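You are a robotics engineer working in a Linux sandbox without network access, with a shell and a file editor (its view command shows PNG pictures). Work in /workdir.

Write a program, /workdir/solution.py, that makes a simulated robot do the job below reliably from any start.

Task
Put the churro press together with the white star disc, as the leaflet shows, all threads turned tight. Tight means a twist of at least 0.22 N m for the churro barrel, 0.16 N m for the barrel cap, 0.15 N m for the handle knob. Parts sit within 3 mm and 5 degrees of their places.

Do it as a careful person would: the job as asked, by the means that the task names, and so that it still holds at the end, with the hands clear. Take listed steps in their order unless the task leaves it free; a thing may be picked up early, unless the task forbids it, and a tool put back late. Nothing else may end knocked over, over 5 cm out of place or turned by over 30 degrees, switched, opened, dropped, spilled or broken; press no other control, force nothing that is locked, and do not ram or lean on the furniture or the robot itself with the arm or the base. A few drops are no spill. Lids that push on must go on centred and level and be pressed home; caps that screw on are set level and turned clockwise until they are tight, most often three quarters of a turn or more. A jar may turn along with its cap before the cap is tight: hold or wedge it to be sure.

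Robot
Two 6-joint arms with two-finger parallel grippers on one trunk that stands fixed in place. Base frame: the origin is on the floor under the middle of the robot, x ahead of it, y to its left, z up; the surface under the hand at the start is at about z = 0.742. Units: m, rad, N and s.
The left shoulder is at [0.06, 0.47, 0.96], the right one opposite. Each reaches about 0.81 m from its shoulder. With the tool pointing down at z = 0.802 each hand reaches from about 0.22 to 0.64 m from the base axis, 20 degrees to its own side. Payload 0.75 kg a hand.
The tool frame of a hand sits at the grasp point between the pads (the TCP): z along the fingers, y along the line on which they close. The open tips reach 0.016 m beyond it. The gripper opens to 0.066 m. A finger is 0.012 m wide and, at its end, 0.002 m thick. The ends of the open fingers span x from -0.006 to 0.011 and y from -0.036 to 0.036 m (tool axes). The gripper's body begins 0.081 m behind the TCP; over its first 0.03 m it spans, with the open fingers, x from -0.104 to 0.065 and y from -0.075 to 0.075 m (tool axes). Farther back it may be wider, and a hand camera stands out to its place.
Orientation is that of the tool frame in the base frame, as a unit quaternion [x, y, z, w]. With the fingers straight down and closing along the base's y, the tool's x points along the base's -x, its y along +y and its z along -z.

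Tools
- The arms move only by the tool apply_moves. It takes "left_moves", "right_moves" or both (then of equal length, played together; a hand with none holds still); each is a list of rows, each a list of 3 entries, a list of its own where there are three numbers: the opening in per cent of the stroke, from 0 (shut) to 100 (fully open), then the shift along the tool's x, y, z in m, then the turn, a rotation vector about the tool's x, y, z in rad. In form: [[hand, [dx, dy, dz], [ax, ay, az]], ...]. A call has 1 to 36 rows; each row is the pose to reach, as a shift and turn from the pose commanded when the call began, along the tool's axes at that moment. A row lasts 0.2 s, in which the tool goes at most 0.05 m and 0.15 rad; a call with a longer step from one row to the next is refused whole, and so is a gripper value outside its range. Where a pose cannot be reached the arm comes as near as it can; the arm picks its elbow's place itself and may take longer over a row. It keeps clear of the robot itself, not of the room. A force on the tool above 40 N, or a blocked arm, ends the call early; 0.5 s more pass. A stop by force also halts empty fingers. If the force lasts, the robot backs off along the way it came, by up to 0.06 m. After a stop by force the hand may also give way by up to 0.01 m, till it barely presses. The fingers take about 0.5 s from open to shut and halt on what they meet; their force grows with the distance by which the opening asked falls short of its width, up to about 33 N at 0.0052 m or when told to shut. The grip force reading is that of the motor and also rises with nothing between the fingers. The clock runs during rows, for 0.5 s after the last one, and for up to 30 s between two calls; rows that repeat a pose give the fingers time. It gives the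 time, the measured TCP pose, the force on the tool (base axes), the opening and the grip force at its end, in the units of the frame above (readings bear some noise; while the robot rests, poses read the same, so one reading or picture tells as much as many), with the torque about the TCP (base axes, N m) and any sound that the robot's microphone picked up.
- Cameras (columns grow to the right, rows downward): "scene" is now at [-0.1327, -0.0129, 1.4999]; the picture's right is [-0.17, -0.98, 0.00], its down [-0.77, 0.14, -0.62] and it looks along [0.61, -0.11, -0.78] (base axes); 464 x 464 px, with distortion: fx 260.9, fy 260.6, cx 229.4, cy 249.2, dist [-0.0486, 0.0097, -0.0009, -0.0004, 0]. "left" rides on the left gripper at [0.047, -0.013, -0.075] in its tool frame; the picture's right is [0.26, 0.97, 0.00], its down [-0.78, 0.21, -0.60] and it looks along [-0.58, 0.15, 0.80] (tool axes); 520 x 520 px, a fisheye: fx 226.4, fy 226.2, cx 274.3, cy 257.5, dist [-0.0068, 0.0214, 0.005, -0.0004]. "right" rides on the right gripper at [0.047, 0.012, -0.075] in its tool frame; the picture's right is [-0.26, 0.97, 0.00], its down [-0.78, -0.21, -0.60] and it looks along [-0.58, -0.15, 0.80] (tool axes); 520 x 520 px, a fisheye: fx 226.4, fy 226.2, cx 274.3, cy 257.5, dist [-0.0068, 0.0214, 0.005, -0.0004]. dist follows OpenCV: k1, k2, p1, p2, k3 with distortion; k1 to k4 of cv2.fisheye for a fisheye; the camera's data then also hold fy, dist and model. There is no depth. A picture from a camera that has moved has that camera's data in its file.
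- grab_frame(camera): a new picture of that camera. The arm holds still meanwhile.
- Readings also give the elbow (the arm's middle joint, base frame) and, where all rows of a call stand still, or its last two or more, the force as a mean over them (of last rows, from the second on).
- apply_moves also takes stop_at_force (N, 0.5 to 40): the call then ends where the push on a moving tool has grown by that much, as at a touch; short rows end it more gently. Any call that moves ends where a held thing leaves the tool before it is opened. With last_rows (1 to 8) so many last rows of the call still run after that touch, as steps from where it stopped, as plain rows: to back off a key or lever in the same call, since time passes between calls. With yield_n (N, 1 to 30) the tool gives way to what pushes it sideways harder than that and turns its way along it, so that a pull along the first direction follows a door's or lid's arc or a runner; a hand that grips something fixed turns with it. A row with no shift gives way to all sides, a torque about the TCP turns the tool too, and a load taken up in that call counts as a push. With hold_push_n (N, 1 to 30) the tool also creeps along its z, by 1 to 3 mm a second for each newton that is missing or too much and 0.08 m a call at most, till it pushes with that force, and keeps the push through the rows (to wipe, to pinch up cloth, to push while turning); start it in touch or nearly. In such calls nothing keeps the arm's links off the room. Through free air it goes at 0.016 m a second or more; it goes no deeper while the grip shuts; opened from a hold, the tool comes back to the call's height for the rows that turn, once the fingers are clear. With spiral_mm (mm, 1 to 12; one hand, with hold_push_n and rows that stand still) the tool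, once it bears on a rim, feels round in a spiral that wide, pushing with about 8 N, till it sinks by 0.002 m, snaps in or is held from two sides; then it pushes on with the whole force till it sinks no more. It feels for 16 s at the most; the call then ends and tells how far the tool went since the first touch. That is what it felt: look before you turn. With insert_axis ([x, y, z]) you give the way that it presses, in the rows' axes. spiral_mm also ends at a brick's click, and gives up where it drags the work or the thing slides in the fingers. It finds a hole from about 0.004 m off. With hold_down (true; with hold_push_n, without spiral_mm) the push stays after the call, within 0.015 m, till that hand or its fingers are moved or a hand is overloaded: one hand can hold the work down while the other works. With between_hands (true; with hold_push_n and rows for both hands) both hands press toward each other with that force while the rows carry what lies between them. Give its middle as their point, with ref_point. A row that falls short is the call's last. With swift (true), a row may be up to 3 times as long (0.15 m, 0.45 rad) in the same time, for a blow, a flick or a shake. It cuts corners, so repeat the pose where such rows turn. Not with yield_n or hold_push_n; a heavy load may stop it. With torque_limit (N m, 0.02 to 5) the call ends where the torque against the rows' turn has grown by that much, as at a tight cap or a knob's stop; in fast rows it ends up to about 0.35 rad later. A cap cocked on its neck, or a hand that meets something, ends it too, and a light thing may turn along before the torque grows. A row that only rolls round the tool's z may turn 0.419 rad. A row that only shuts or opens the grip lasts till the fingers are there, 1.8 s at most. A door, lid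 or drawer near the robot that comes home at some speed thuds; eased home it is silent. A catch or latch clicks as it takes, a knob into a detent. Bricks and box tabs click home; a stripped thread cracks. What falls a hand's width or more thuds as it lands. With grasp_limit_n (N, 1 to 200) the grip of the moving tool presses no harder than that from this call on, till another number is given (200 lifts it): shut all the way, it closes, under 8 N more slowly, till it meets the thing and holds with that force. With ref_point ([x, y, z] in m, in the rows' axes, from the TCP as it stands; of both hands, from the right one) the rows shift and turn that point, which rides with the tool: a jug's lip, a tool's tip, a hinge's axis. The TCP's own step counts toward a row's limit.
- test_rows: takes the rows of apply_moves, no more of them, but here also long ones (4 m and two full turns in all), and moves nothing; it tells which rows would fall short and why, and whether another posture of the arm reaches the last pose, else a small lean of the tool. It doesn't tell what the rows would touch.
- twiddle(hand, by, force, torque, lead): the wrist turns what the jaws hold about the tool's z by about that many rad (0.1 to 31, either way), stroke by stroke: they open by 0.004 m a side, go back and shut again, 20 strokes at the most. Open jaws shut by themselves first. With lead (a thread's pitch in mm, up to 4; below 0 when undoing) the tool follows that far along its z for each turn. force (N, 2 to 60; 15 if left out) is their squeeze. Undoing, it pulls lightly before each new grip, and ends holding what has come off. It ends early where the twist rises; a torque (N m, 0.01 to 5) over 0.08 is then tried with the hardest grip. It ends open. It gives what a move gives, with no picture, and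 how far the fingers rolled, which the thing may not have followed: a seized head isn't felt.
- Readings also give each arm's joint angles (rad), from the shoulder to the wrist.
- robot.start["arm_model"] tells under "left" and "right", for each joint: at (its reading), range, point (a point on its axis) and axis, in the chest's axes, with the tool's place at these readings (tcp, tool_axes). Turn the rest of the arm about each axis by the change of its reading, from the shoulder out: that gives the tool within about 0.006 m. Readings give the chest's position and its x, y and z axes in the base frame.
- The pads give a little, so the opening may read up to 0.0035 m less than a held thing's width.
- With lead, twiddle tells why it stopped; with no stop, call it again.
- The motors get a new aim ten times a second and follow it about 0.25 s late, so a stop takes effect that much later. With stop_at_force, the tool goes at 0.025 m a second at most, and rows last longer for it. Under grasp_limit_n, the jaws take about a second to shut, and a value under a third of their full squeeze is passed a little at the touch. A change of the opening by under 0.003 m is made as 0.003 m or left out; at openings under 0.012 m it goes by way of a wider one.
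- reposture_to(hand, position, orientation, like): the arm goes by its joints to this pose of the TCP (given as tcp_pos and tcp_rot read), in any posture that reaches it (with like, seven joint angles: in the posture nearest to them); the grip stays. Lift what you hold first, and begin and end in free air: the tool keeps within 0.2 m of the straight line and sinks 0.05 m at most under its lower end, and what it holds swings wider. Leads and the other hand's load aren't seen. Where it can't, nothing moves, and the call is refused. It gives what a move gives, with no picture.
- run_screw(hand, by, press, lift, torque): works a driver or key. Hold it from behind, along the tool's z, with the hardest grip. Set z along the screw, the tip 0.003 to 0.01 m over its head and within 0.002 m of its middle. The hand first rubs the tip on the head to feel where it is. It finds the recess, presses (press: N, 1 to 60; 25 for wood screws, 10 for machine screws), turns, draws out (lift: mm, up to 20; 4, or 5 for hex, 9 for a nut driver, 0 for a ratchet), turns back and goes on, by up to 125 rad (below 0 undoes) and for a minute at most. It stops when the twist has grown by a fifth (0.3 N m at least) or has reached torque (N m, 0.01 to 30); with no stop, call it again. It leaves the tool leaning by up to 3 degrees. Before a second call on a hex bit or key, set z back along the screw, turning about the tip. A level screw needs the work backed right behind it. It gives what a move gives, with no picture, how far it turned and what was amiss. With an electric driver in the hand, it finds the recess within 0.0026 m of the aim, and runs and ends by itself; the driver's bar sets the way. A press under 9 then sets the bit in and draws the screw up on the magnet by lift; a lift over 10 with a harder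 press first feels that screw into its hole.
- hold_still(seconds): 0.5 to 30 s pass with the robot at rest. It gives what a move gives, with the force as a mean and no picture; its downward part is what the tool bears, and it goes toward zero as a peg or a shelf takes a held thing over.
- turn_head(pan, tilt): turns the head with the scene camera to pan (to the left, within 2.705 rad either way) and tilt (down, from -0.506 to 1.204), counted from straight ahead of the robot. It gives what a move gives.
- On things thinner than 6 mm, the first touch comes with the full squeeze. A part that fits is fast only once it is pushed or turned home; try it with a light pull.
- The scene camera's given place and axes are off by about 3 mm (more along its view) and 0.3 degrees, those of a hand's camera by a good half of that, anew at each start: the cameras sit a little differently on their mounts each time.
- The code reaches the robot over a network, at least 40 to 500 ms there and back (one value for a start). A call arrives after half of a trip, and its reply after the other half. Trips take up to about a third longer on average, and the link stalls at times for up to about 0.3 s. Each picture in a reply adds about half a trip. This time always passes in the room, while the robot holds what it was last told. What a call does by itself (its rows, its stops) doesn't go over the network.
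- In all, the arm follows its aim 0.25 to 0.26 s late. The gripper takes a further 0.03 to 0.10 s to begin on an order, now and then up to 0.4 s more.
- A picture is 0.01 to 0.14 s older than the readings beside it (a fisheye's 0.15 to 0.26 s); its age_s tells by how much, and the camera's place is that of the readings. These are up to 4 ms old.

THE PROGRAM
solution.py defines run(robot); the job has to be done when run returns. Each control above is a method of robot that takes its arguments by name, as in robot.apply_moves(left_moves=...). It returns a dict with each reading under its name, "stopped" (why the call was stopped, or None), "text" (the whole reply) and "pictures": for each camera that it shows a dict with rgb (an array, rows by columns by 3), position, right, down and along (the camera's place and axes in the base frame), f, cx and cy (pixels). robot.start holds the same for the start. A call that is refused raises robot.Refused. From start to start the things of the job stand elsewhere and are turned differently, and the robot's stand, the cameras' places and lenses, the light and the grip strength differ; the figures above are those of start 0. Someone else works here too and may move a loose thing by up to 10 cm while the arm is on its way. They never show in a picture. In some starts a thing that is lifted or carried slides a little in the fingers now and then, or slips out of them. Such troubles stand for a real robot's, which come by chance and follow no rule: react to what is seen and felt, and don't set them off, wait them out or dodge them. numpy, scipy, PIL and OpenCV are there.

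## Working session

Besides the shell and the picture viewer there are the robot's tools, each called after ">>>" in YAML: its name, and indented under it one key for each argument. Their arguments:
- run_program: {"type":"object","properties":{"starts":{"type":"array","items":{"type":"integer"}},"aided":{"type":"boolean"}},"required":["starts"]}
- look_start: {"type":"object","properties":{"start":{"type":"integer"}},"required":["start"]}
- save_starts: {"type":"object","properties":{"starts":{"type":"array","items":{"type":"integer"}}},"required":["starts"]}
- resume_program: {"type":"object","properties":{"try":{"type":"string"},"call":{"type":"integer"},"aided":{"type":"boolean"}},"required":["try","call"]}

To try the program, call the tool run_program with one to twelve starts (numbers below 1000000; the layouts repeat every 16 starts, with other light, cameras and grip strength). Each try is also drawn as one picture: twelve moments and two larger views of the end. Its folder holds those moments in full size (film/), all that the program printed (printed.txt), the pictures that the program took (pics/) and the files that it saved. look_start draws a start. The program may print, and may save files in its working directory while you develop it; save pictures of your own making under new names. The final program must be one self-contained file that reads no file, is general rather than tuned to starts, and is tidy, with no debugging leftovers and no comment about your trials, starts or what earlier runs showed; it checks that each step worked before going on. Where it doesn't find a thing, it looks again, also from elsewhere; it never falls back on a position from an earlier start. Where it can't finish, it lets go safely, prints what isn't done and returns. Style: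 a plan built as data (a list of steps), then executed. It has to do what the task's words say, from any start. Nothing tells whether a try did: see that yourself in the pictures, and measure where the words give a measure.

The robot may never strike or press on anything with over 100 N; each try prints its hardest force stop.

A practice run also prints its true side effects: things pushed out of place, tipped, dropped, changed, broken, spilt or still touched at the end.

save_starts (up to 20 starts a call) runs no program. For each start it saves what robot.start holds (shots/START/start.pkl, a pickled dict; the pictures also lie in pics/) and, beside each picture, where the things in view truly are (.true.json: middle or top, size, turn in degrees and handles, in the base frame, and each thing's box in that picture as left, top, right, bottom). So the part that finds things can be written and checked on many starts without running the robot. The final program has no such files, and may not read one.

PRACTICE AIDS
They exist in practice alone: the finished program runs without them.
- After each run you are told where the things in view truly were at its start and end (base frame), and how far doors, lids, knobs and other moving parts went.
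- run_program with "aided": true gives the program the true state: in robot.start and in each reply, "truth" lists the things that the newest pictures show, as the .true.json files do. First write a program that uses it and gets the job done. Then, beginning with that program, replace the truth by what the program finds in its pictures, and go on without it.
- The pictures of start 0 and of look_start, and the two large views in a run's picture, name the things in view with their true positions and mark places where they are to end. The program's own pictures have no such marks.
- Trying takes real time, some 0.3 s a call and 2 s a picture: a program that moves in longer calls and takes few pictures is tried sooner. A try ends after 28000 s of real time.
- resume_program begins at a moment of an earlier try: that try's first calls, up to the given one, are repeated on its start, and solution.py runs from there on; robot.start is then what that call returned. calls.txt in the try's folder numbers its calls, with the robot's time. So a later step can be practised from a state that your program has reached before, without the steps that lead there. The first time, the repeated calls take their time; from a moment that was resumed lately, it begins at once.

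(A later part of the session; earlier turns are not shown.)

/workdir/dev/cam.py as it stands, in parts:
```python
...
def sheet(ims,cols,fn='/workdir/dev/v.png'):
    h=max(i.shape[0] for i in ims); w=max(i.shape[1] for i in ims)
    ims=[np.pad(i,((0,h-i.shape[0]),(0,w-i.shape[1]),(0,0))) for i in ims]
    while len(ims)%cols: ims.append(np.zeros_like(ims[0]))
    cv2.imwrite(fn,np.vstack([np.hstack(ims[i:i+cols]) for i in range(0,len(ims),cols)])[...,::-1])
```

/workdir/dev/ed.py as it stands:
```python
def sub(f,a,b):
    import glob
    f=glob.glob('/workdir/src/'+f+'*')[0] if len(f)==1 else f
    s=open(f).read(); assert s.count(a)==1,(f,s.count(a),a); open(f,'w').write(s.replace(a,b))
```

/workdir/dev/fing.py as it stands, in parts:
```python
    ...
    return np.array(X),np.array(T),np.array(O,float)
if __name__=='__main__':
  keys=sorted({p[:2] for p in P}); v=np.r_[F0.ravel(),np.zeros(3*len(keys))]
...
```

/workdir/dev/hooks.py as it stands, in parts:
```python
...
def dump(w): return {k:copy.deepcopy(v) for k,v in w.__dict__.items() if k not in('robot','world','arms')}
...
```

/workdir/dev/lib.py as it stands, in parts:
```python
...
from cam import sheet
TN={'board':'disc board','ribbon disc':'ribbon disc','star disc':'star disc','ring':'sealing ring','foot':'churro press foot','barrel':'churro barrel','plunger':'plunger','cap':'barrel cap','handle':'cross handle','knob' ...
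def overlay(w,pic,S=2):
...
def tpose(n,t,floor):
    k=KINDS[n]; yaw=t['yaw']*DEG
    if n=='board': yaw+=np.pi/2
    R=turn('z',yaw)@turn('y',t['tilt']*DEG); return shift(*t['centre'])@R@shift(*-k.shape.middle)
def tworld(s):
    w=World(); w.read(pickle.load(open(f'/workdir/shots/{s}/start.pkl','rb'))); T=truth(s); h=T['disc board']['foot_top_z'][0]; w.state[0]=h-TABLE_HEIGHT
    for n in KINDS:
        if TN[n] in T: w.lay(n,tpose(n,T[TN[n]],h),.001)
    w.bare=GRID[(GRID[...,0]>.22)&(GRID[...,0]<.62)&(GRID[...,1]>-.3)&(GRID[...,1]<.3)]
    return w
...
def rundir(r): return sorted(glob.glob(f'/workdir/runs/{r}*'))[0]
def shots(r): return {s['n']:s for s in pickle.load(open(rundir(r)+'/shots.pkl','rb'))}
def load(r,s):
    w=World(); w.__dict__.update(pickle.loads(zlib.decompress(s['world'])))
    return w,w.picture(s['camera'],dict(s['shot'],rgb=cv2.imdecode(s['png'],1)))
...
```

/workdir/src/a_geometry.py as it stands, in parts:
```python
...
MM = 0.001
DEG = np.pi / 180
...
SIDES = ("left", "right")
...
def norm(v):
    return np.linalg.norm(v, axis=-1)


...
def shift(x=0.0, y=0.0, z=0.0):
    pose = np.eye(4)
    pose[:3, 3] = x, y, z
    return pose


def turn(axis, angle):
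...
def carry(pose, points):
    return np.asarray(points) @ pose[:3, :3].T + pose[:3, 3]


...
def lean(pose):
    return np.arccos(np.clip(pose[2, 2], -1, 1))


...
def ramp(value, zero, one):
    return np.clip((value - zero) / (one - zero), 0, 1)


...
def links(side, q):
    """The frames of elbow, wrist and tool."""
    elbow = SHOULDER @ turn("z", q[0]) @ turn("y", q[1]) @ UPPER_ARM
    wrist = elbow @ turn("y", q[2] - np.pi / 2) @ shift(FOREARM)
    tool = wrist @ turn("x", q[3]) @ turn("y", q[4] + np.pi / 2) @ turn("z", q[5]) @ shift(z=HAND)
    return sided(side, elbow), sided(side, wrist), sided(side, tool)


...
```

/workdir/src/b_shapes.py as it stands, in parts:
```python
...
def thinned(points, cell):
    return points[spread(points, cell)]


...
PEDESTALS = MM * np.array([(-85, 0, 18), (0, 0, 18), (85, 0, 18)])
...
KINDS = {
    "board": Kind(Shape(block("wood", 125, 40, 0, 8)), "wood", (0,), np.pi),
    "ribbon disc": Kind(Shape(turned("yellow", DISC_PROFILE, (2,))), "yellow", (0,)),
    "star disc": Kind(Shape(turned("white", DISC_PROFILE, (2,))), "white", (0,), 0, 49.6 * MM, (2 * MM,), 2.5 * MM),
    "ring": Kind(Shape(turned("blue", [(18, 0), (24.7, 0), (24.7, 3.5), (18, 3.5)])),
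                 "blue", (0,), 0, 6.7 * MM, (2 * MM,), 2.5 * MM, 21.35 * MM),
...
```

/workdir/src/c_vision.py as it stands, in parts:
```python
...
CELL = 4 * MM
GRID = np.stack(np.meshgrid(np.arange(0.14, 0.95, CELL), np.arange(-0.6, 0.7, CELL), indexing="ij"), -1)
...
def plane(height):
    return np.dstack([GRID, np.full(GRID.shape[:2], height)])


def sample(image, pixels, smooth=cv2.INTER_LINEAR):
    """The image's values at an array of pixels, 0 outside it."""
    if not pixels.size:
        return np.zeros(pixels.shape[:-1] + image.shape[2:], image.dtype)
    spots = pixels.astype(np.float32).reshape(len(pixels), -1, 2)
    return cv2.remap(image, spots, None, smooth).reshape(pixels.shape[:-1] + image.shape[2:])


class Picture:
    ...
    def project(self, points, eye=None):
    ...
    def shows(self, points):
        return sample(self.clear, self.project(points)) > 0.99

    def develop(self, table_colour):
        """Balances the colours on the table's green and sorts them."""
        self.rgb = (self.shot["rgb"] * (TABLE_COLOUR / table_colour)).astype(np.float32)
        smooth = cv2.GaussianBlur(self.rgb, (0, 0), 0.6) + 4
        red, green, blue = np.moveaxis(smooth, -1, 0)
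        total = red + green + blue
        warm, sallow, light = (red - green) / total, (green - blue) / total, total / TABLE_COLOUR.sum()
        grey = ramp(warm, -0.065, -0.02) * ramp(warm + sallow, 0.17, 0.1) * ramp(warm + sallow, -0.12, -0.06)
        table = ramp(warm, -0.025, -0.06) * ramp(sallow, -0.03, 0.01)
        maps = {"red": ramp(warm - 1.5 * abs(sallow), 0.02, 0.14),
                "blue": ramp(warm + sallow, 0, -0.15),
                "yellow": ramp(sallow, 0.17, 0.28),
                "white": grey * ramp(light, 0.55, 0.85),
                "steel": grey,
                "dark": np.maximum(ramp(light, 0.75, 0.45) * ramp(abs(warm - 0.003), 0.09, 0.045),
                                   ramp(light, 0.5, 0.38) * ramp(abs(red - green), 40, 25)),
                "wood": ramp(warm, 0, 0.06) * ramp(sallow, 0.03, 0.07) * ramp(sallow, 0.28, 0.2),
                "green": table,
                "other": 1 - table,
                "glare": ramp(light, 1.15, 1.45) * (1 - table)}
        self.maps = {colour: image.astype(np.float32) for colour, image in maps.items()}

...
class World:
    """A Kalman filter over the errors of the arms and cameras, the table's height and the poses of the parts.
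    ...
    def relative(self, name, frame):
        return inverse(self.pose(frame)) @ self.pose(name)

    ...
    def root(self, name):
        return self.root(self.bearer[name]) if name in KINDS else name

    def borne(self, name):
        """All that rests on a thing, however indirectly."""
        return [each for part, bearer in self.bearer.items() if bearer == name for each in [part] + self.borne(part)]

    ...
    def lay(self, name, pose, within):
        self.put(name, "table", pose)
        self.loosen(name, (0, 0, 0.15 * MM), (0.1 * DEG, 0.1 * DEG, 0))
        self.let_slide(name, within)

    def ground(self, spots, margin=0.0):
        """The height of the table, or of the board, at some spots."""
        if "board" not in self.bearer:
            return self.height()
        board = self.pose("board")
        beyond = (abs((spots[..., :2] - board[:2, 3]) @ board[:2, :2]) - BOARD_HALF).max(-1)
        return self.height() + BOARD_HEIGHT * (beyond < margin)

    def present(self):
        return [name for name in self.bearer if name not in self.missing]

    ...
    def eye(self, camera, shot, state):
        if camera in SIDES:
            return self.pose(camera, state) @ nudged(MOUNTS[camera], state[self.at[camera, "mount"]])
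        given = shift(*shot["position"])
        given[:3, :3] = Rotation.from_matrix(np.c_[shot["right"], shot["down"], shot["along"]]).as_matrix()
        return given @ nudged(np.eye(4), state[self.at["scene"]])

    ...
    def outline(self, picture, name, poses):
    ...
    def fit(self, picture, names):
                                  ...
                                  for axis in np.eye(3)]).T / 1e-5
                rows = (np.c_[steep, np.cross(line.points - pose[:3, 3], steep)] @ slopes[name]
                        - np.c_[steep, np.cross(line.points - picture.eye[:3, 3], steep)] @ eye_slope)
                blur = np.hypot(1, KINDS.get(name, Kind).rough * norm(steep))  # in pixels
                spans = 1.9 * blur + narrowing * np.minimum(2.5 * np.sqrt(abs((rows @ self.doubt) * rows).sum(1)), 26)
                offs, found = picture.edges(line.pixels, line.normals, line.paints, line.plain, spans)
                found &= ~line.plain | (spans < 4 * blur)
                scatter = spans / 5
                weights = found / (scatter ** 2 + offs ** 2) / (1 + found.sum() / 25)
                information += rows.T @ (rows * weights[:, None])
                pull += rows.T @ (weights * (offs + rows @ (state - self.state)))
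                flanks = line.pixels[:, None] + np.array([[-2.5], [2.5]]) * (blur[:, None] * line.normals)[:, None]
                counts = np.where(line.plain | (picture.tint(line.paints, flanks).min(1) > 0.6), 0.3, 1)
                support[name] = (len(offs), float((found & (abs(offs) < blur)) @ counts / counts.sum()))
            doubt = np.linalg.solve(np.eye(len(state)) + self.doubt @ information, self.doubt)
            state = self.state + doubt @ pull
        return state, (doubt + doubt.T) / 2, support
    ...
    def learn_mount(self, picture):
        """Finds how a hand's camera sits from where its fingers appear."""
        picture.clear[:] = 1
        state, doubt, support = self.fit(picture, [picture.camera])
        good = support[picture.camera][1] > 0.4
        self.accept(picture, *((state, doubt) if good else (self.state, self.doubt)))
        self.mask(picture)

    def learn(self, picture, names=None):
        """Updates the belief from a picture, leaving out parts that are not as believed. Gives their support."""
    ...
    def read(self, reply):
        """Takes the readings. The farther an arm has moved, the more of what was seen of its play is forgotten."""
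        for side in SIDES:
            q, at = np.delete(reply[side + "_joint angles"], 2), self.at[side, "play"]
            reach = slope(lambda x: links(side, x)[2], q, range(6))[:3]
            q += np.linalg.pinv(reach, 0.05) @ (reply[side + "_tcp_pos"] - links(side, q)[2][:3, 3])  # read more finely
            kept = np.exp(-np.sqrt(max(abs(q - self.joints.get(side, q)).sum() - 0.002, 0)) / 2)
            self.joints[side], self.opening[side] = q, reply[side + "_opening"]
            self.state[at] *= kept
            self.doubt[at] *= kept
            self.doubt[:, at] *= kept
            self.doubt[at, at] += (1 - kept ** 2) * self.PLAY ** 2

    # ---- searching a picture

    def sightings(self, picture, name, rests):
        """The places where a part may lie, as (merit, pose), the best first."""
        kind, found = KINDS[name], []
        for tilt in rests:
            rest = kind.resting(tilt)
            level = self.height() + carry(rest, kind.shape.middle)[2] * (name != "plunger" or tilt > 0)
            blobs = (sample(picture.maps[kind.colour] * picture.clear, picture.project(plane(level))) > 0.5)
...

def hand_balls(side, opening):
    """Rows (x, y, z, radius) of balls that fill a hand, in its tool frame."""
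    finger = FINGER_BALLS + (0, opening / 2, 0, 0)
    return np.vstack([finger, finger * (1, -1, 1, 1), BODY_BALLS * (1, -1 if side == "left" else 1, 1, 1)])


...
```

View /workdir/dev/v.png

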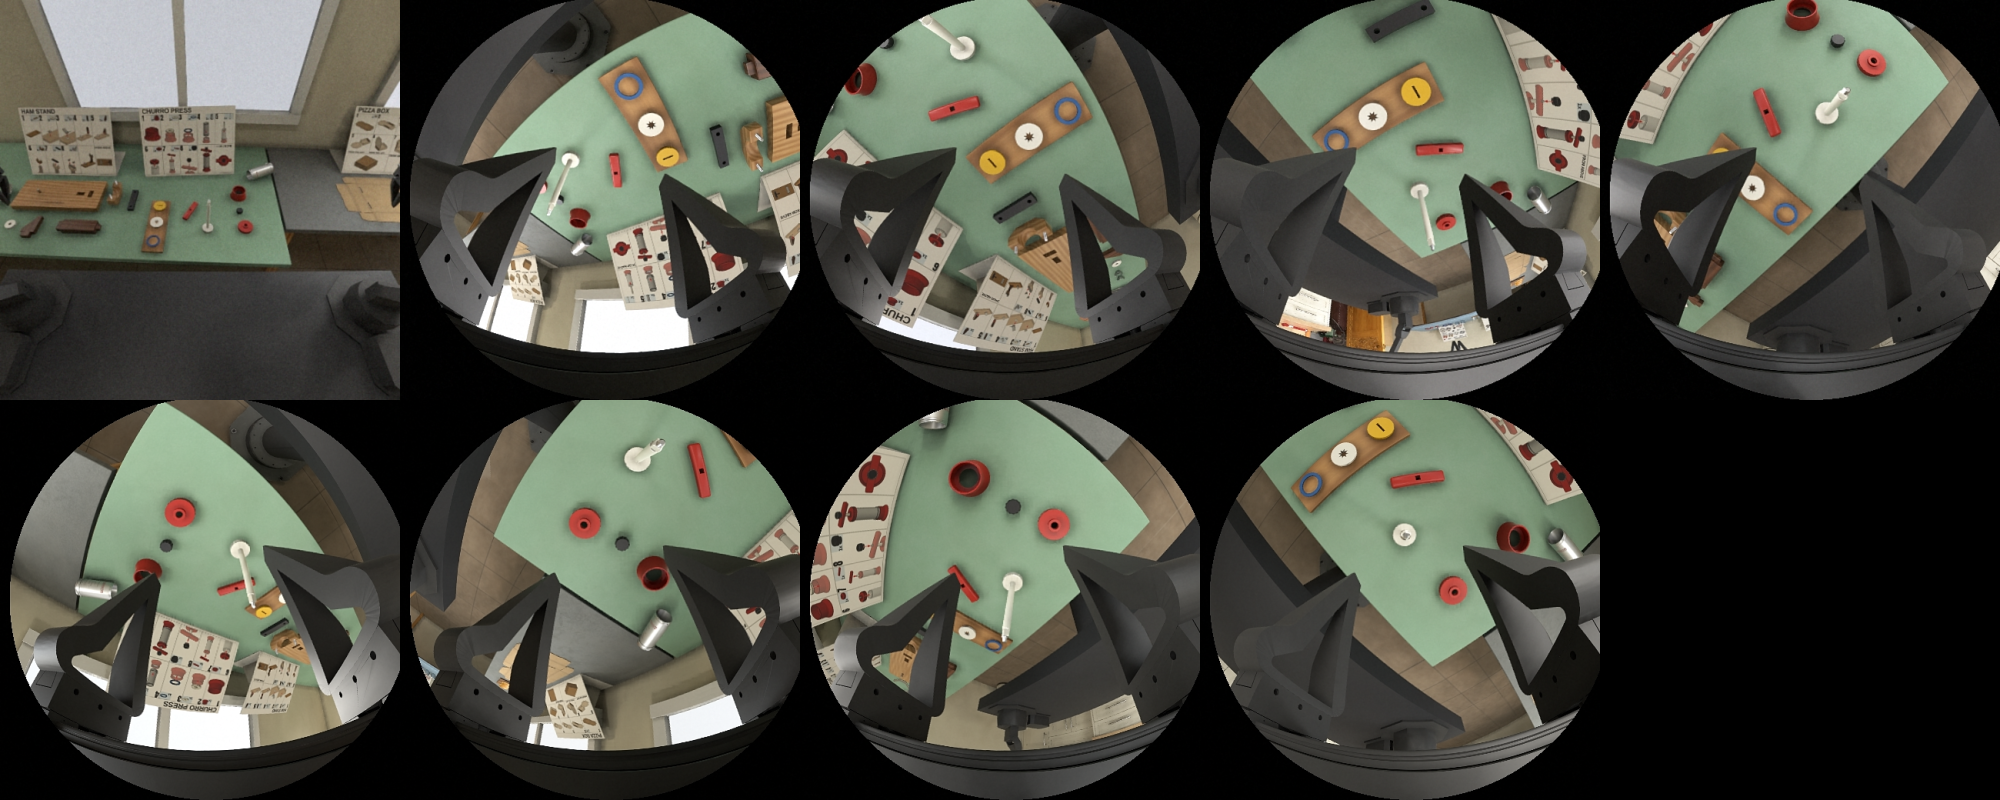

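```bash
cd /workdir && python - <<'E'
s=open('src/c_vision.py').read()
a=s.index("    # ---- searching a picture"); b=s.index("def hand_balls")
s=s[:a].rstrip()+"\n\n\n"+s[b:]
open('src/c_vision.py','w').write(s)
E
cat > src/cs_search.py <<'E'
# ---------------------------------------------------------------- searching

LIKELY = 0.4  # the merit from which a part counts as found


class Survey:
    """What several pictures of the table show together."""

    def __init__(self, world, pictures):
        self.world, self.pictures = world, pictures

    def votes(self, colour, points):
        """For each point, in how many pictures it has that colour, and how many show it."""
        pixels = [picture.project(points) for picture in self.pictures]
        return (sum(sample(picture.maps[colour] * picture.clear, at) for picture, at in zip(self.pictures, pixels)),
                sum(sample(picture.clear, at) for picture, at in zip(self.pictures, pixels)))

    def floor(self, name, spots):
        """The height at which a part would lie at some spots."""
        world = self.world
        if name == "board" or "board" not in world.bearer:
            return world.height()
        pedestals = carry(world.pose("board"), PEDESTALS)
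        raised = norm(spots[..., None, :] - pedestals[:, :2]).min(-1) < 30 * MM
        return np.where(raised, pedestals[0, 2], world.ground(spots))

    def guesses(self, name, tilt):
        """The poses in which a part, lying at that lean, would best cover a patch of its colour."""
        kind = KINDS[name]
        rest = kind.resting(tilt)
        skin = carry(rest, kind.shape.skin)
        level = skin[norm(skin[:, :2]) > 0.8 * norm(skin[:, :2]).max(), 2].mean()
        coloured, shown = self.votes(kind.colour, plane(self.floor(name, GRID) + level))
        angles, half, scores = np.arange(0, kind.period(tilt) or 0.1, 10 * DEG), int(kind.shape.reach / CELL) + 6, []
        for angle in angles:
            patch = np.zeros((2 * half + 1, 2 * half + 1), bool)
            patch[tuple(half + np.round(carry(turn("z", angle), skin)[:, :2] / CELL).astype(int).T)] = True
            patch = ndimage.binary_fill_holes(ndimage.binary_closing(patch))
            halo = ndimage.binary_dilation(patch, iterations=3) & ~patch
            scores.append(cv2.filter2D(coloured / (shown + 0.3), -1, patch / patch.sum() - halo / halo.sum()))
        best, poses = np.max(scores, axis=0), []
        least = max(0.4 * best.max(), 0.1)
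        while best.max() > least and len(poses) < 5:
            cell = np.unravel_index(best.argmax(), best.shape)
            spot, angle = GRID[cell], angles[np.argmax([score[cell] for score in scores])]
            poses.append(shift(*spot, self.floor(name, spot)) @ turn("z", angle) @ rest)
            best[norm(GRID - spot) < 40 * MM] = 0
        return poses + [spun(kind, pose, np.pi) for pose in poses if kind.period(tilt) > np.pi]

    def merits(self, name, pose, slides):
        """How well the pictures show a part at a pose, for each of some slides from it."""
        world, kind = self.world, KINDS[name]
        poses = {other: world.pose(other) for other in world.present()}
        poses.update({name: pose}, **{other: pose @ world.relative(other, name) for other in world.borne(name)})
        body = carry(pose, kind.shape.hull)
        views = sorted((picture for picture in self.pictures if picture.shows(body).mean() > 0.5),
                       key=lambda picture: norm(picture.eye[:3, 3] - body.mean(0)))[:5]
        edged, apart, filled, count = np.zeros(len(slides)), 0, 0, 0
        for picture in views:
            line = world.outline(picture, name, poses)
            points, normals = line.points[~line.plain], line.normals[~line.plain]
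            pixels, margin = picture.project(points + slides[:, None]), normals * (1.6 if picture.camera in SIDES else 1)
            colour = picture.maps[kind.colour]
            edge = sample(colour, pixels - margin) - sample(colour, pixels + margin)
            if kind.colour == "steel":
                step = norm(sample(picture.rgb, pixels - margin) - sample(picture.rgb, pixels + margin))
                edge = 0.4 * edge + 0.7 * ramp(step, 8, 50)
            edged += edge.sum(1)
            apart += sample(picture.maps["green"] + picture.maps["wood"] * (pose[2, 3] > world.height() + 6 * MM > 0 and lean(pose) < 0.1),
                            pixels + 3 * margin).sum(1)
            filled += sample(colour, picture.project(body + slides[:, None])).mean(1) * len(points)
            count += len(points)
        count = max(count, 20)
        return edged / count * ramp(apart / count, 0.1, 0.4) * ramp(filled / count, 0.15, 0.35)

    def refine(self, name, pose):
        """Moves a guess to where it fits best. Gives its merit and pose."""
        kind = KINDS[name]
        for step in (3.5 * MM, 1.5 * MM, 0.7 * MM):
            slides = step * np.array([(x, y, 0) for x in range(-4, 5) for y in range(-4, 5)])
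            turns = np.array([-1, 0, 1]) * 1.5 * step / kind.shape.reach if kind.period(lean(pose)) else [0]
            tried = [(self.merits(name, spun(kind, pose, angle), slides), angle) for angle in turns]
            merits, angle = max(tried, key=lambda each: each[0].max())
            pose = shift(*slides[merits.argmax()]) @ spun(kind, pose, angle)
            if merits.max() < LIKELY / 2:
                break
        return merits.max(), pose

    def taken(self, name, pose):
        """Whether another part is already where this one would be."""
        world, middle = self.world, carry(pose, KINDS[name].shape.middle)[:2]
        for other in set(world.present()) - {name, "board", *world.borne(name)}:
            rim = cv2.convexHull(carry(world.pose(other), KINDS[other].shape.hull)[:, :2].astype(np.float32))
            if name != "board" and cv2.pointPolygonTest(rim, tuple(middle), True) > -5 * MM:
                return True
        return False

    def find(self, names, rests=slice(None)):
        """Looks for parts all over the table and gives each the place that suits it best."""
        found = [(*self.refine(name, pose), name) for name in names for tilt in KINDS[name].rests[rests]
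                 for pose in self.guesses(name, tilt) if not self.taken(name, pose)]
        self.found = found
        for merit, pose, name in sorted(found, key=lambda each: -each[0]):
            if merit > LIKELY and name not in self.world.present() and not self.taken(name, pose):
                self.world.lay(name, pose, (3 if len(self.pictures) > 1 else 7) * MM)

    def chart(self):
        """Finds where the table is bare, and how tall the things may be that are no parts of the job."""
        world = self.world
        bare = ndimage.binary_opening(self.votes("green", plane(world.height()))[0] > 0.9, iterations=2)
        labels, _ = ndimage.label(bare)
        bare = labels == 1 + np.bincount(labels.ravel(), minlength=2)[1:].argmax()
        parts = np.zeros(bare.shape, bool)
        for name in world.present():
            if world.root(name) == "table":
                parts |= covered(carry(world.pose(name), KINDS[name].shape.skin)[:, :2])
        table = covered(GRID[bare])
        parts = ndimage.binary_dilation(parts, iterations=3)
        world.bare = GRID[bare | (parts & table)]
        spots = GRID[ndimage.binary_opening(table & ~bare & ~parts, iterations=2)]
        layers = [np.zeros((0, 3))]
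        for height in world.height() + np.arange(0, 0.3, 0.01):
            layers.append(np.c_[spots, np.full(len(spots), height)])
            spots = spots[self.votes("green", layers[-1])[0] < 0.9]
        world.clutter = thinned(np.vstack(layers), 8 * MM)


def spun(kind, pose, angle):
    """A part's pose, turned about the upright through its middle."""
    middle = carry(pose, kind.shape.middle)
    return shift(*middle) @ turn("z", angle) @ shift(*-middle) @ pose


def covered(spots):
    """The cells of the grid within the hull of some spots."""
    cells = np.round((spots - GRID[0, 0]) / CELL).astype(np.int32)[:, ::-1]
    return cv2.fillConvexPoly(np.zeros(GRID.shape[:2], np.uint8), cv2.convexHull(cells), 1) > 0
E
cd dev; python - <<'E'
from ed import sub
sub('b','''    def resting(self, tilt):''','''    def period(self, tilt):
        """The turn about the upright after which it looks the same, when it lies at that lean."""
        return self.symmetry if abs(np.cos(tilt)) > 0.98 or self.symmetry else 2 * np.pi

    def resting(self, tilt):''')
sub('b','''        pose = turn("y", tilt) @ shift''','''        pose = turn("x", tilt) @ shift''')
E
cat > sv.py <<'E'
from lib import *
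def survey(d,verbose=True):
    S=pickle.load(open(d+'/shots.pkl','rb'))[:9]
    if len(S)<9: return
    w=World(); pics=[]; T=S[-1]['truth']; t0=time.time(); out=[]
    def err(n,pose): return norm((carry(pose,KINDS[n].shape.middle)-T[TN[n]]['centre'])[:2])*1e3
    def axis(n,pose): return pose[:3,2]@tpose(n,T[TN[n]],0)[:3,2]
    def report(sv):
        for n in dict.fromkeys(f[2] for f in sv.found):
            ok=[m for m,p,k in sv.found if k==n and err(n,p)<20 and axis(n,p)>.9]; fl=[m for m,p,k in sv.found if k==n and err(n,p)<20 and axis(n,p)<.9]; bad=[m for m,p,k in sv.found if k==n and err(n,p)>=20]
            out.append(f"{n[:4]}:{max(ok,default=0)*100:.0f}/{max(fl,default=0)*100:.0f}/{max(bad,default=0)*100:.0f}")
    for s in S:
        o=pickle.loads(zlib.decompress(s['world']))
        w.read({k:v for x in SIDES for k,v in ((x+'_joint angles',np.insert(o['joints'][x],2,0)),(x+'_tcp_pos',links(x,o['joints'][x])[2][:3,3]),(x+'_opening',o['opening'][x]))})
        p=w.picture(s['camera'],dict(s['shot'],rgb=cv2.imdecode(s['png'],1))); pics.append(p)
        if p.camera=='scene':
            sv=Survey(w,pics); sv.find(['board'],slice(1)); report(sv); sv.find(['ribbon disc','foot','cap','handle','plunger'],slice(1)); report(sv)
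        else: w.learn_mount(p)
        w.learn(p)
    out.append('|'); sv=Survey(w,pics); sv.find([n for n in KINDS if n not in w.present()]); report(sv); sv.chart()
    bad=[n for n in KINDS if n not in w.present() or err(n,w.pose(n))>10 or axis(n,w.pose(n))<.9]
    print(d[-7:],' '.join(out),'BAD' if bad else '',*bad,'h%.0f'%((w.height()-T['disc board']['foot_top_z'][0])*1e3),round(time.time()-t0),flush=True)
    pickle.dump(w.__dict__,open(f'/workdir/dev/w/{d.split("start")[1]}.pkl','wb'))
    return w,pics,T
if __name__=='__main__':
    os.makedirs('w',exist_ok=True)
    from multiprocessing import Pool
    def f(d): survey(d)
    Pool(2).map(f,[d for a in sys.argv[1:] for d in sorted(glob.glob(f'/workdir/runs/{a}*'))],1)
E
python sv.py 032 033 012
```

```text
start16 boar:63/0/46 ribb:40/0/0 foot:49/0/25 cap:69/0/57 hand:57/0/34 plun:53/0/18 | star:84/0/37 ring:93/0/0 barr:71/70/58 knob:70/72/57 BAD barrel knob h-6 5
start17 boar:48/0/49 ribb:13/0/0 foot:36/0/18 cap:56/0/1 hand:51/0/54 plun:56/0/19 | ribb:0/0/13 star:0/0/40 ring:0/0/3 foot:81/36/9 barr:70/66/56 knob:89/87/60 BAD board ribbon disc star disc ring handle h-5 6
start18 boar:40/0/38 ribb:3/0/0 foot:45/0/20 cap:55/0/43 hand:61/0/30 plun:66/0/17 | ribb:52/0/0 star:72/0/41 ring:94/0/0 barr:54/50/58 knob:70/74/62 BAD barrel knob h-1 5
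start19 boar:39/0/47 ribb:13/0/0 foot:46/0/20 cap:57/0/57 hand:58/0/35 plun:54/0/19 | ribb:11/0/0 star:0/0/44 ring:0/0/0 foot:0/0/18 barr:72/70/63 knob:82/83/55 BAD board ribbon disc star disc ring foot cap knob h6 6
start20 boar:53/0/34 ribb:25/0/0 foot:71/0/19 cap:61/0/54 hand:48/0/37 plun:55/0/26 | ribb:51/0/0 star:63/0/34 ring:61/0/0 barr:72/71/55 knob:68/86/37 BAD knob h-5 5
start22 boar:37/0/45 ribb:11/0/0 foot:37/0/17 cap:48/0/69 hand:60/0/30 plun:54/0/23 | ribb:32/0/0 star:17/0/28 ring:1/0/0 foot:0/0/13 barr:55/51/63 knob:68/66/60 BAD board ribbon disc star disc ring foot barrel cap h-0 6
start23 boar:41/0/48 ribb:9/0/0 foot:42/0/18 cap:44/0/68 hand:50/0/37 plun:45/0/25 | ribb:0/0/20 star:0/0/25 ring:0/0/1 foot:0/0/21 barr:62/60/62 knob:74/76/51 BAD board ribbon disc star disc ring foot barrel cap knob h-7 6
start25 boar:45/0/46 ribb:12/0/0 foot:57/0/18 cap:71/0/62 hand:56/0/46 plun:37/0/23 | ribb:0/0/10 star:0/0/44 ring:0/0/0 barr:74/66/57 plun:59/0/37 knob:97/92/59 BAD board ribbon disc star disc ring h-4 5
start26 boar:62/0/49 ribb:66/0/0 foot:50/0/21 cap:63/0/55 hand:63/0/50 plun:46/0/27 | star:77/0/31 ring:71/0/2 barr:74/77/56 knob:57/58/52 BAD board ribbon disc barrel knob h-4 6
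start27 boar:59/0/45 ribb:44/0/0 foot:72/0/19 cap:61/0/51 hand:69/0/31 plun:51/0/18 | star:65/0/36 ring:82/0/0 barr:61/63/55 knob:58/68/49 BAD barrel knob h-6 6
start28 boar:46/0/47 ribb:10/0/0 foot:60/0/18 cap:60/0/61 hand:54/0/33 plun:49/0/35 | ribb:0/0/4 star:0/0/25 ring:0/0/2 foot:0/0/19 barr:60/58/46 knob:75/72/63 BAD board ribbon disc star disc ring foot cap h-6 6
start29 boar:52/0/43 ribb:42/0/0 foot:68/0/20 cap:63/0/57 hand:56/0/45 plun:53/0/26 | star:68/0/0 ring:70/0/0 barr:62/58/41 knob:72/69/47 BAD board barrel plunger h-15 6
start31 boar:44/0/37 ribb:0/0/3 foot:54/0/18 cap:62/0/60 hand:56/0/33 plun:47/0/17 | ribb:29/0/0 star:60/0/31 ring:91/0/0 barr:58/56/62 knob:82/74/63 BAD ribbon disc barrel h-2 5
start14 boar:67/0/47 ribb:43/0/0 foot:73/0/20 cap:58/0/53 hand:65/0/31 plun:56/0/25 | star:67/0/36 ring:87/0/0 barr:63/60/56 knob:86/90/52 BAD knob h-11 6
_start8 boar:43/0/46 ribb:3/0/0 foot:68/0/18 cap:63/0/52 hand:58/0/29 plun:59/0/16 | ribb:0/0/8 star:0/0/38 ring:-0/0/0 barr:75/74/58 knob:49/55/55 BAD board ribbon disc star disc ring knob h-5 6
```

```bash
cd /workdir/dev && cat > t6.py <<'E'
from lib import *
ims=[]
for r in ('032_start16','032_start18','032_start22','033_start31'):
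    S=list(shots(r).values()); w,p=load(r,S[0]); print(w.table_colour)
    m=p.maps; cls=m['red'][...,None]*(255,0,0)+m['yellow'][...,None]*(255,255,0)+m['wood'][...,None]*(160,100,0)+m['blue'][...,None]*(0,0,255)+m['white'][...,None]*(255,255,255)+m['green'][...,None]*(0,90,0)
    for im in (p.rgb,cls): ims.append(cv2.resize(np.clip(im,0,255).astype(np.uint8)[205:315,90:290],None,fx=2.5,fy=2.5,interpolation=cv2.INTER_NEAREST))
    for n in ('ribbon disc','ring','board'): 
        u=p.project(carry(w.pose(n),[(.016,0,.005),(-.016,0,.005)] if n[2]=='b' else [(.021,0,.003),(0,.021,.003)] if n=='ring' else [(.04,.025,.008),(-.04,-.025,.008)])); print(n,sample(p.rgb,u).round().tolist(),end=' ')
sheet(ims,4)
E
python t6.py
```

```text
{'scene': array([105., 124., 101.])}
ribbon disc [[203.0, 176.0, 79.0], [176.0, 147.0, 38.0]] ring [[95.0, 94.0, 92.0], [78.0, 85.0, 100.0]] board [[153.0, 123.0, 85.0], [152.0, 124.0, 83.0]] {'scene': array([112., 133., 103.])}
ribbon disc [[208.0, 183.0, 83.0], [205.0, 179.0, 75.0]] ring [[81.0, 84.0, 94.0], [72.0, 78.0, 89.0]] board [[159.0, 134.0, 94.0], [156.0, 129.0, 89.0]] {'scene': array([104., 137., 116.])}
ribbon disc [[201.0, 170.0, 71.0], [200.0, 170.0, 68.0]] ring [[91.0, 88.0, 93.0], [104.0, 99.0, 101.0]] board [[143.0, 118.0, 83.0], [142.0, 114.0, 79.0]] {'scene': array([103., 126., 105.])}
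ribbon disc [[213.0, 186.0, 95.0], [196.0, 166.0, 62.0]] ring [[108.0, 97.0, 92.0], [88.0, 89.0, 94.0]] board [[163.0, 133.0, 94.0], [152.0, 124.0, 87.0]] 
```

View /workdir/dev/v.png

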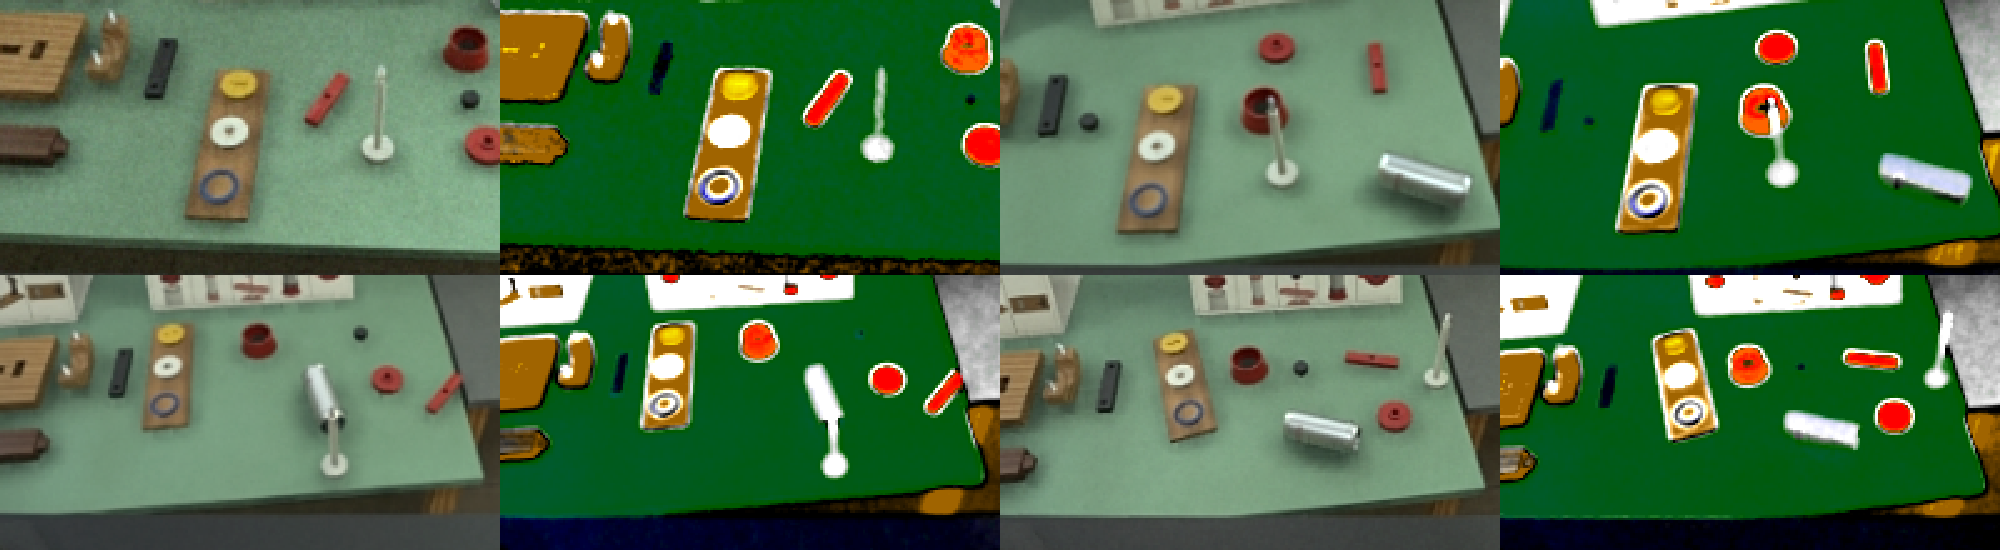

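```bash
cd /workdir/dev; python - <<'E'
from ed import sub
sub('c','''        maps = {"red": ramp(warm - 1.5''','''        near = [cv2.dilate(image, np.ones((5, 5), np.uint8)) for image in (table, ramp(warm, 0.03, 0.06))]
        grey *= 1 - near[0] * near[1]  # where a warm colour blurs into the green
        maps = {"red": ramp(warm - 1.5''')
sub('c','''"yellow": ramp(sallow, 0.17, 0.28),''','''"yellow": ramp(sallow - 0.5 * warm, 0.11, 0.19),''')
s=open('../src/cs_search.py').read()
a=s.index("        edged, apart, filled, count"); b=s.index("    def refine")
s=s[:a]+'''        on_board = carry(pose, kind.shape.points)[:, 2].min() > world.height() + 5 * MM
        sums, count = np.zeros((5, len(slides))), 0
        for picture in views:
            line = world.outline(picture, name, poses)
            points, normals = line.points[~line.plain], line.normals[~line.plain]
            pixels, colour = picture.project(points + slides[:, None]), picture.maps[kind.colour]
            inner, outer, around = (pixels + margin * normals for margin in (-1.8, 1.3, 4))
            edge = sample(colour, inner) - sample(colour, outer)
            if kind.colour == "steel":
                edge = 0.4 * edge + 0.7 * ramp(norm(sample(picture.rgb, inner) - sample(picture.rgb, outer)), 8, 50)
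            sums += [edge.sum(1), sample(colour, around).sum(1),
                     sample(picture.maps["green"] + on_board * picture.maps["wood"], around).sum(1),
                     sample(colour, picture.project(body + slides[:, None])).mean(1) * len(points)]
            count += len(points)
        edged, spilt, apart, filled = sums / max(count, 20)
        return edged * ramp(spilt, 0.6, 0.1) * ramp(apart, 0.1, 0.45) * ramp(filled, 0.15, 0.45)

'''+s[b:]
open('../src/cs_search.py','w').write(s)
E
python sv.py 032 033 012
```

```text
start16 boar:63/0/46 ribb:40/0/0 foot:49/0/25 cap:69/0/57 hand:57/0/34 plun:53/0/18 | star:84/0/37 ring:93/0/0 barr:71/70/58 knob:70/72/57 BAD barrel knob h-6 5
start17 boar:48/0/49 ribb:13/0/0 foot:36/0/18 cap:56/0/1 hand:51/0/54 plun:56/0/19 | ribb:0/0/13 star:0/0/40 ring:0/0/3 foot:81/36/9 barr:70/66/56 knob:89/87/60 BAD board ribbon disc star disc ring handle h-5 6
start18 boar:40/0/38 ribb:3/0/0 foot:45/0/20 cap:55/0/43 hand:61/0/30 plun:66/0/17 | ribb:52/0/0 star:72/0/41 ring:94/0/0 barr:54/50/58 knob:70/74/62 BAD barrel knob h-1 5
start19 boar:39/0/47 ribb:13/0/0 foot:46/0/20 cap:57/0/57 hand:58/0/35 plun:54/0/19 | ribb:11/0/0 star:0/0/44 ring:0/0/0 foot:0/0/18 barr:72/70/63 knob:82/83/55 BAD board ribbon disc star disc ring foot cap knob h6 6
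start20 boar:53/0/34 ribb:25/0/0 foot:71/0/19 cap:61/0/54 hand:48/0/37 plun:55/0/26 | ribb:51/0/0 star:63/0/34 ring:61/0/0 barr:72/71/55 knob:68/86/37 BAD knob h-5 5
start22 boar:37/0/45 ribb:11/0/0 foot:37/0/17 cap:48/0/69 hand:60/0/30 plun:54/0/23 | ribb:32/0/0 star:17/0/28 ring:1/0/0 foot:0/0/13 barr:55/51/63 knob:68/66/60 BAD board ribbon disc star disc ring foot barrel cap h-0 6
start23 boar:41/0/48 ribb:9/0/0 foot:42/0/18 cap:44/0/68 hand:50/0/37 plun:45/0/25 | ribb:0/0/20 star:0/0/25 ring:0/0/1 foot:0/0/21 barr:62/60/62 knob:74/76/51 BAD board ribbon disc star disc ring foot barrel cap knob h-7 5
start25 boar:45/0/46 ribb:12/0/0 foot:57/0/18 cap:71/0/62 hand:56/0/46 plun:37/0/23 | ribb:0/0/10 star:0/0/44 ring:0/0/0 barr:74/66/57 plun:59/0/37 knob:97/92/59 BAD board ribbon disc star disc ring h-4 5
start26 boar:62/0/49 ribb:66/0/0 foot:50/0/21 cap:63/0/55 hand:63/0/50 plun:46/0/27 | star:77/0/31 ring:71/0/2 barr:74/77/56 knob:57/58/52 BAD board ribbon disc barrel knob h-4 6
start27 boar:59/0/45 ribb:44/0/0 foot:72/0/19 cap:61/0/51 hand:69/0/31 plun:51/0/18 | star:65/0/36 ring:82/0/0 barr:61/63/55 knob:58/68/49 BAD barrel knob h-6 6
start28 boar:46/0/47 ribb:10/0/0 foot:60/0/18 cap:60/0/61 hand:54/0/33 plun:49/0/35 | ribb:0/0/4 star:0/0/25 ring:0/0/2 foot:0/0/19 barr:60/58/46 knob:75/72/63 BAD board ribbon disc star disc ring foot cap h-6 6
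start29 boar:52/0/43 ribb:42/0/0 foot:68/0/20 cap:63/0/57 hand:56/0/45 plun:53/0/26 | star:68/0/0 ring:70/0/0 barr:62/58/41 knob:72/69/47 BAD board barrel plunger h-15 6
start31 boar:44/0/37 ribb:0/0/3 foot:54/0/18 cap:62/0/60 hand:56/0/33 plun:47/0/17 | ribb:29/0/0 star:60/0/31 ring:91/0/0 barr:58/56/62 knob:82/74/63 BAD ribbon disc barrel h-2 6
start14 boar:67/0/47 ribb:43/0/0 foot:73/0/20 cap:58/0/53 hand:65/0/31 plun:56/0/25 | star:67/0/36 ring:87/0/0 barr:63/60/56 knob:86/90/52 BAD knob h-11 6
_start8 boar:43/0/46 ribb:3/0/0 foot:68/0/18 cap:63/0/52 hand:58/0/29 plun:59/0/16 | ribb:0/0/8 star:0/0/38 ring:-0/0/0 barr:75/74/58 knob:49/55/55 BAD board ribbon disc star disc ring knob h-5 5Traceback (most recent call last):
  File "<stdin>", line 2, in <module>
  File "/workdir/dev/ed.py", line 4, in sub
    s=open(f).read(); assert s.count(a)==1,(f,s.count(a),a); open(f,'w').write(s.replace(a,b))
                             ^^^^^^^^^^^^^
AssertionError: ('/workdir/src/cs_search.py', 0, '        maps = {"red": ramp(warm - 1.5')
```

```bash
cd /workdir/dev; sed -i "s|+f+'\*')\[0\] if len(f)==1|+f+'_*')[0] if len(f)<=2|" ed.py; cat >> ed.py <<'E'
def cut(f,a,b,new):
    import glob
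    f=glob.glob('/workdir/src/'+f+'_*')[0]; s=open(f).read(); assert s.count(a)==1,(s.count(a),a); i=s.index(a); j=s.index(b,i) if b else len(s); open(f,'w').write(s[:i]+new+s[j:])
E
python - <<'E' && python sv.py 032 033 012
from ed import *
sub('c','''        maps = {"red": ramp(warm - 1.5''','''        near = [cv2.dilate(image, np.ones((5, 5), np.uint8)) for image in (table, ramp(warm, 0.03, 0.06))]
        grey *= 1 - near[0] * near[1]  # where a warm colour blurs into the green
        maps = {"red": ramp(warm - 1.5''')
sub('c','''"yellow": ramp(sallow, 0.17, 0.28),''','''"yellow": ramp(sallow - 0.5 * warm, 0.11, 0.19),''')
cut('cs',"        edged, apart, filled, count","    def refine",'''        on_board = carry(pose, kind.shape.points)[:, 2].min() > world.height() + 5 * MM
        sums, count = np.zeros((4, len(slides))), 0
        for picture in views:
            line = world.outline(picture, name, poses)
            points, normals = line.points[~line.plain], line.normals[~line.plain]
            pixels, colour = picture.project(points + slides[:, None]), picture.maps[kind.colour]
            inner, outer, around = (pixels + margin * normals for margin in (-1.8, 1.3, 4))
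            edge = sample(colour, inner) - sample(colour, outer)
            if kind.colour == "steel":
                edge = 0.4 * edge + 0.7 * ramp(norm(sample(picture.rgb, inner) - sample(picture.rgb, outer)), 8, 50)
            sums += [edge.sum(1), sample(colour, around).sum(1),
                     sample(picture.maps["green"] + on_board * picture.maps["wood"], around).sum(1),
                     sample(colour, picture.project(body + slides[:, None])).mean(1) * len(points)]
            count += len(points)
        edged, spilt, apart, filled = sums / max(count, 20)
        return edged * ramp(spilt, 0.6, 0.1) * ramp(apart, 0.1, 0.45) * ramp(filled, 0.15, 0.45)

''')
E
```

```text
start17 boar:52/0/28 ribb:86/0/0 foot:48/0/12 cap:65/0/5 hand:81/0/66 plun:67/0/16 | star:69/0/11 ring:96/0/0 barr:74/70/42 knob:90/86/67  h-6 5
start16 boar:81/0/48 ribb:86/0/0 foot:61/0/14 cap:73/0/48 hand:90/0/28 plun:67/0/16 | star:75/0/11 ring:93/0/0 barr:53/51/42 knob:68/74/49 BAD barrel knob h-6 5
start18 boar:44/0/24 ribb:71/0/0 foot:70/0/19 cap:82/0/47 hand:80/0/41 plun:80/0/15 | star:65/0/17 ring:97/0/0 barr:54/50/42 knob:81/88/80 BAD knob h-2 4
start19 boar:43/0/15 ribb:78/0/0 foot:72/0/11 cap:50/0/53 hand:88/0/33 plun:64/0/20 | star:57/0/12 ring:72/0/0 barr:74/70/48 knob:77/82/58 BAD knob h0 6
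start20 boar:69/0/36 ribb:86/0/0 foot:97/0/13 cap:64/0/52 hand:85/0/63 plun:69/0/24 | star:61/0/11 ring:66/0/0 barr:74/71/47 knob:73/84/30 BAD knob h-5 6
start22 boar:38/0/20 ribb:86/0/0 foot:60/0/12 cap:65/0/68 hand:88/0/31 plun:51/0/24 | boar:64/0/44 star:12/0/7 ring:0/0/0 foot:0/0/8 barr:54/52/47 knob:63/61/59 BAD ribbon disc star disc ring foot cap h-4 6
start23 boar:38/0/16 ribb:84/0/0 foot:67/0/15 cap:59/0/74 hand:76/0/37 plun:55/0/20 | boar:69/0/48 star:3/0/9 ring:-0/0/0 foot:0/0/9 barr:54/52/33 knob:51/62/70 BAD star disc ring foot cap knob h-4 6
start25 boar:50/0/18 ribb:80/0/0 foot:82/0/15 cap:84/0/62 hand:81/0/57 plun:19/0/22 | star:70/0/38 ring:89/0/0 barr:69/65/40 plun:42/0/15 knob:84/90/57 BAD knob h-6 6
start26 boar:76/0/33 ribb:77/0/0 foot:55/0/16 cap:60/0/54 hand:83/0/61 plun:56/0/19 | star:64/0/8 ring:61/0/1 barr:74/72/31 knob:54/52/68 BAD board ribbon disc barrel knob h-6 5
start27 boar:71/0/40 ribb:87/0/0 foot:93/0/16 cap:65/0/54 hand:94/0/35 plun:67/0/20 | star:53/0/11 ring:83/0/0 barr:68/68/53 knob:63/72/47 BAD barrel knob h-7 5
start28 boar:49/0/25 ribb:83/0/0 foot:91/0/11 cap:55/0/53 hand:76/0/31 plun:57/0/23 | star:68/0/14 ring:91/0/2 barr:69/65/47 knob:84/82/74  h-6 5
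start29 boar:63/0/20 ribb:84/0/0 foot:93/0/18 cap:68/0/50 hand:82/0/61 plun:62/0/20 | star:62/0/0 ring:46/0/0 barr:38/36/12 knob:72/67/29 BAD board ribbon disc star disc barrel plunger h-16 6
start31 boar:46/0/18 ribb:68/0/0 foot:78/0/11 cap:59/0/64 hand:79/0/34 plun:39/0/16 | star:61/0/30 ring:90/0/0 barr:56/55/42 plun:31/0/14 knob:82/76/75 BAD plunger h-2 6
start14 boar:75/0/28 ribb:88/0/0 foot:95/0/16 cap:82/0/38 hand:84/0/39 plun:48/0/19 | star:58/0/7 ring:85/0/0 barr:64/61/36 knob:82/87/58 BAD knob h-11 6
_start8 boar:47/0/19 ribb:76/0/0 foot:96/0/11 cap:55/0/56 hand:85/0/33 plun:67/0/14 | star:55/0/11 ring:88/0/0 barr:77/76/47 knob:34/39/47 BAD knob h-1 5
```

```bash
cd /workdir/dev; python - <<'E' && python sv.py 032 033 012
from ed import *
cut('cs',"    def find(self","    def chart",'''    def find(self, names, rests=slice(None)):
        """Looks all over the table for those of these parts whose places are not known."""
        self.found = []
        for name in (name for name in SEARCH_ORDER if name in names and name not in self.world.present()):
            kind = KINDS[name]
            found = [(*self.refine(name, pose), tilt) for tilt in kind.rests[rests]
                     for pose in self.guesses(name, tilt) if not self.taken(name, pose)]
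            self.found += [(m, p, name) for m, p, t in found if not self.taken(name, p)]
            found = [(merit * (1.25 if tilt == kind.rests[0] else 1), pose) for merit, pose, tilt in found
                     if merit > LIKELY and not self.taken(name, pose)]
            if found:
                self.world.lay(name, max(found, key=lambda each: each[0])[1], (3 if len(self.pictures) > 1 else 10) * MM)

''')
sub('cs','''LIKELY = 0.4  # the merit from which a part counts as found
''','''LIKELY = 0.3  # the merit from which a part counts as found
SEARCH_ORDER = ("board", "ribbon disc", "foot", "cap", "handle", "ring", "star disc", "plunger", "barrel", "knob")
''')
sub('cs','''            if kind.colour == "steel":''','''            if kind.colour in ("steel", "white"):''')
sub('c','''(1 + found.sum() / 25)''','''(1 + found.sum() / 25) / (1 if camera in SIDES else 6)''')
s=open('sv.py').read()
s=s.replace('''            out.append(f"{n[:4]}''','''            b=max([(m,carry(p,KINDS[n].shape.middle)) for m,p,k in sv.found if k==n and err(n,p)>=20 and m>.35],default=None,key=lambda x:x[0])
            out.append(f"{n[:4]}''').replace('''{max(bad,default=0)*100:.0f}")''','''{max(bad,default=0)*100:.0f}"+('' if b is None else '@'+min(T,key=lambda k:norm((b[1]-T[k]['centre'])[:2])).split()[-1][:4]))''')
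open('sv.py','w').write(s)
E
```

```text
start16 boar:81/0/48@disc ribb:86/0/0 foot:61/0/14 cap:73/0/2 hand:90/0/0 plun:82/0/36@disc | ring:86/0/0 star:98/0/15 barr:53/50/42@brac knob:70/74/52@bar BAD barrel h-5 5
start17 boar:52/0/28 ribb:86/0/0 foot:48/0/12 cap:65/0/5 hand:81/0/9 plun:91/0/36@disc | ring:95/0/0 star:97/0/15 barr:73/71/37@foot knob:90/81/61@bar  h-6 6
start18 boar:44/0/24 ribb:71/0/0 foot:70/0/19 cap:82/0/8 hand:80/0/0 plun:94/0/37@disc | ring:96/0/0 star:96/0/21 barr:49/50/40@cap knob:82/87/81@bar BAD barrel h-3 5
start19 boar:43/0/15 ribb:78/0/0 foot:72/0/11 cap:50/0/17 hand:88/0/10 plun:74/0/42@barr | ring:70/0/0 star:92/0/20 barr:73/71/52@barr knob:80/76/57@brac BAD board ribbon disc handle h-0 6
start20 boar:69/0/36@disc ribb:86/0/0 foot:97/0/13 cap:64/0/6 hand:85/0/63@hand plun:82/0/44@disc | ring:57/0/0 star:92/0/15 barr:74/71/47@barr knob:68/81/31  h-5 7
start22 boar:38/0/21 ribb:85/0/0 foot:60/0/12 cap:65/0/12 hand:88/0/3 plun:68/0/46@barr | ring:55/0/0 star:96/0/19 barr:55/53/61@post knob:58/65/69@bar BAD barrel knob h-2 6
start23 boar:38/0/16 ribb:85/0/0 foot:67/0/11 cap:59/0/10 hand:76/0/6 plun:72/0/39@disc | ring:85/0/0 star:90/0/17 barr:61/57/36@knob knob:73/73/61@bar  h-8 6
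start25 boar:50/0/12 ribb:80/0/0 foot:82/0/24 cap:84/0/18 hand:81/0/57@hand plun:34/0/36@disc | ring:85/0/0 star:0/0/50@plun barr:68/63/41@barr knob:80/87/63@bar BAD star disc plunger h-5 7
start26 boar:76/0/33 ribb:77/0/0 foot:55/0/17 cap:60/0/9 hand:83/0/61@hand plun:87/0/35 | ring:74/0/1 star:99/0/20 barr:75/73/34 knob:60/55/60@post BAD board ribbon disc barrel handle h-4 6
start27 boar:71/0/40@disc ribb:87/0/0 foot:93/0/11 cap:65/0/5 hand:94/0/0 plun:86/0/48@disc | ring:80/0/0 star:88/0/14 barr:65/65/33 knob:57/66/44@bar BAD barrel h-8 6
start28 boar:49/0/25 ribb:83/0/0 foot:91/0/11 cap:55/0/14 hand:76/0/1 plun:70/0/48@barr | ring:92/0/1 star:96/0/22 barr:68/63/47@barr knob:85/84/75@bar  h-8 5
start29 boar:63/0/23 ribb:84/0/0 foot:93/0/20 cap:68/0/12 hand:82/0/61@hand plun:92/0/42@disc | ring:46/0/0 star:96/0/0 barr:36/36/14 knob:74/69/32 BAD star disc barrel plunger h-12 6
start31 boar:46/0/11 ribb:68/0/0 foot:78/0/11 cap:59/0/24 hand:79/0/5 plun:59/0/31 | ring:86/0/0 star:90/0/22 barr:57/57/41@hand knob:78/73/74@bar  h-4 6
start14 boar:75/0/28 ribb:88/0/0 foot:95/0/16 cap:82/0/3 hand:84/0/0 plun:61/0/44@disc | ring:79/0/0 star:87/0/14 barr:62/61/39@barr knob:71/83/58@bar  h-12 6
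_start8 boar:47/0/20 ribb:76/0/0 foot:96/0/11 cap:55/0/3 hand:85/0/4 plun:95/0/37@disc | ring:81/0/0 star:91/0/16 barr:75/74/48@barr knob:36/45/45@bar BAD handle knob h-2 6
```

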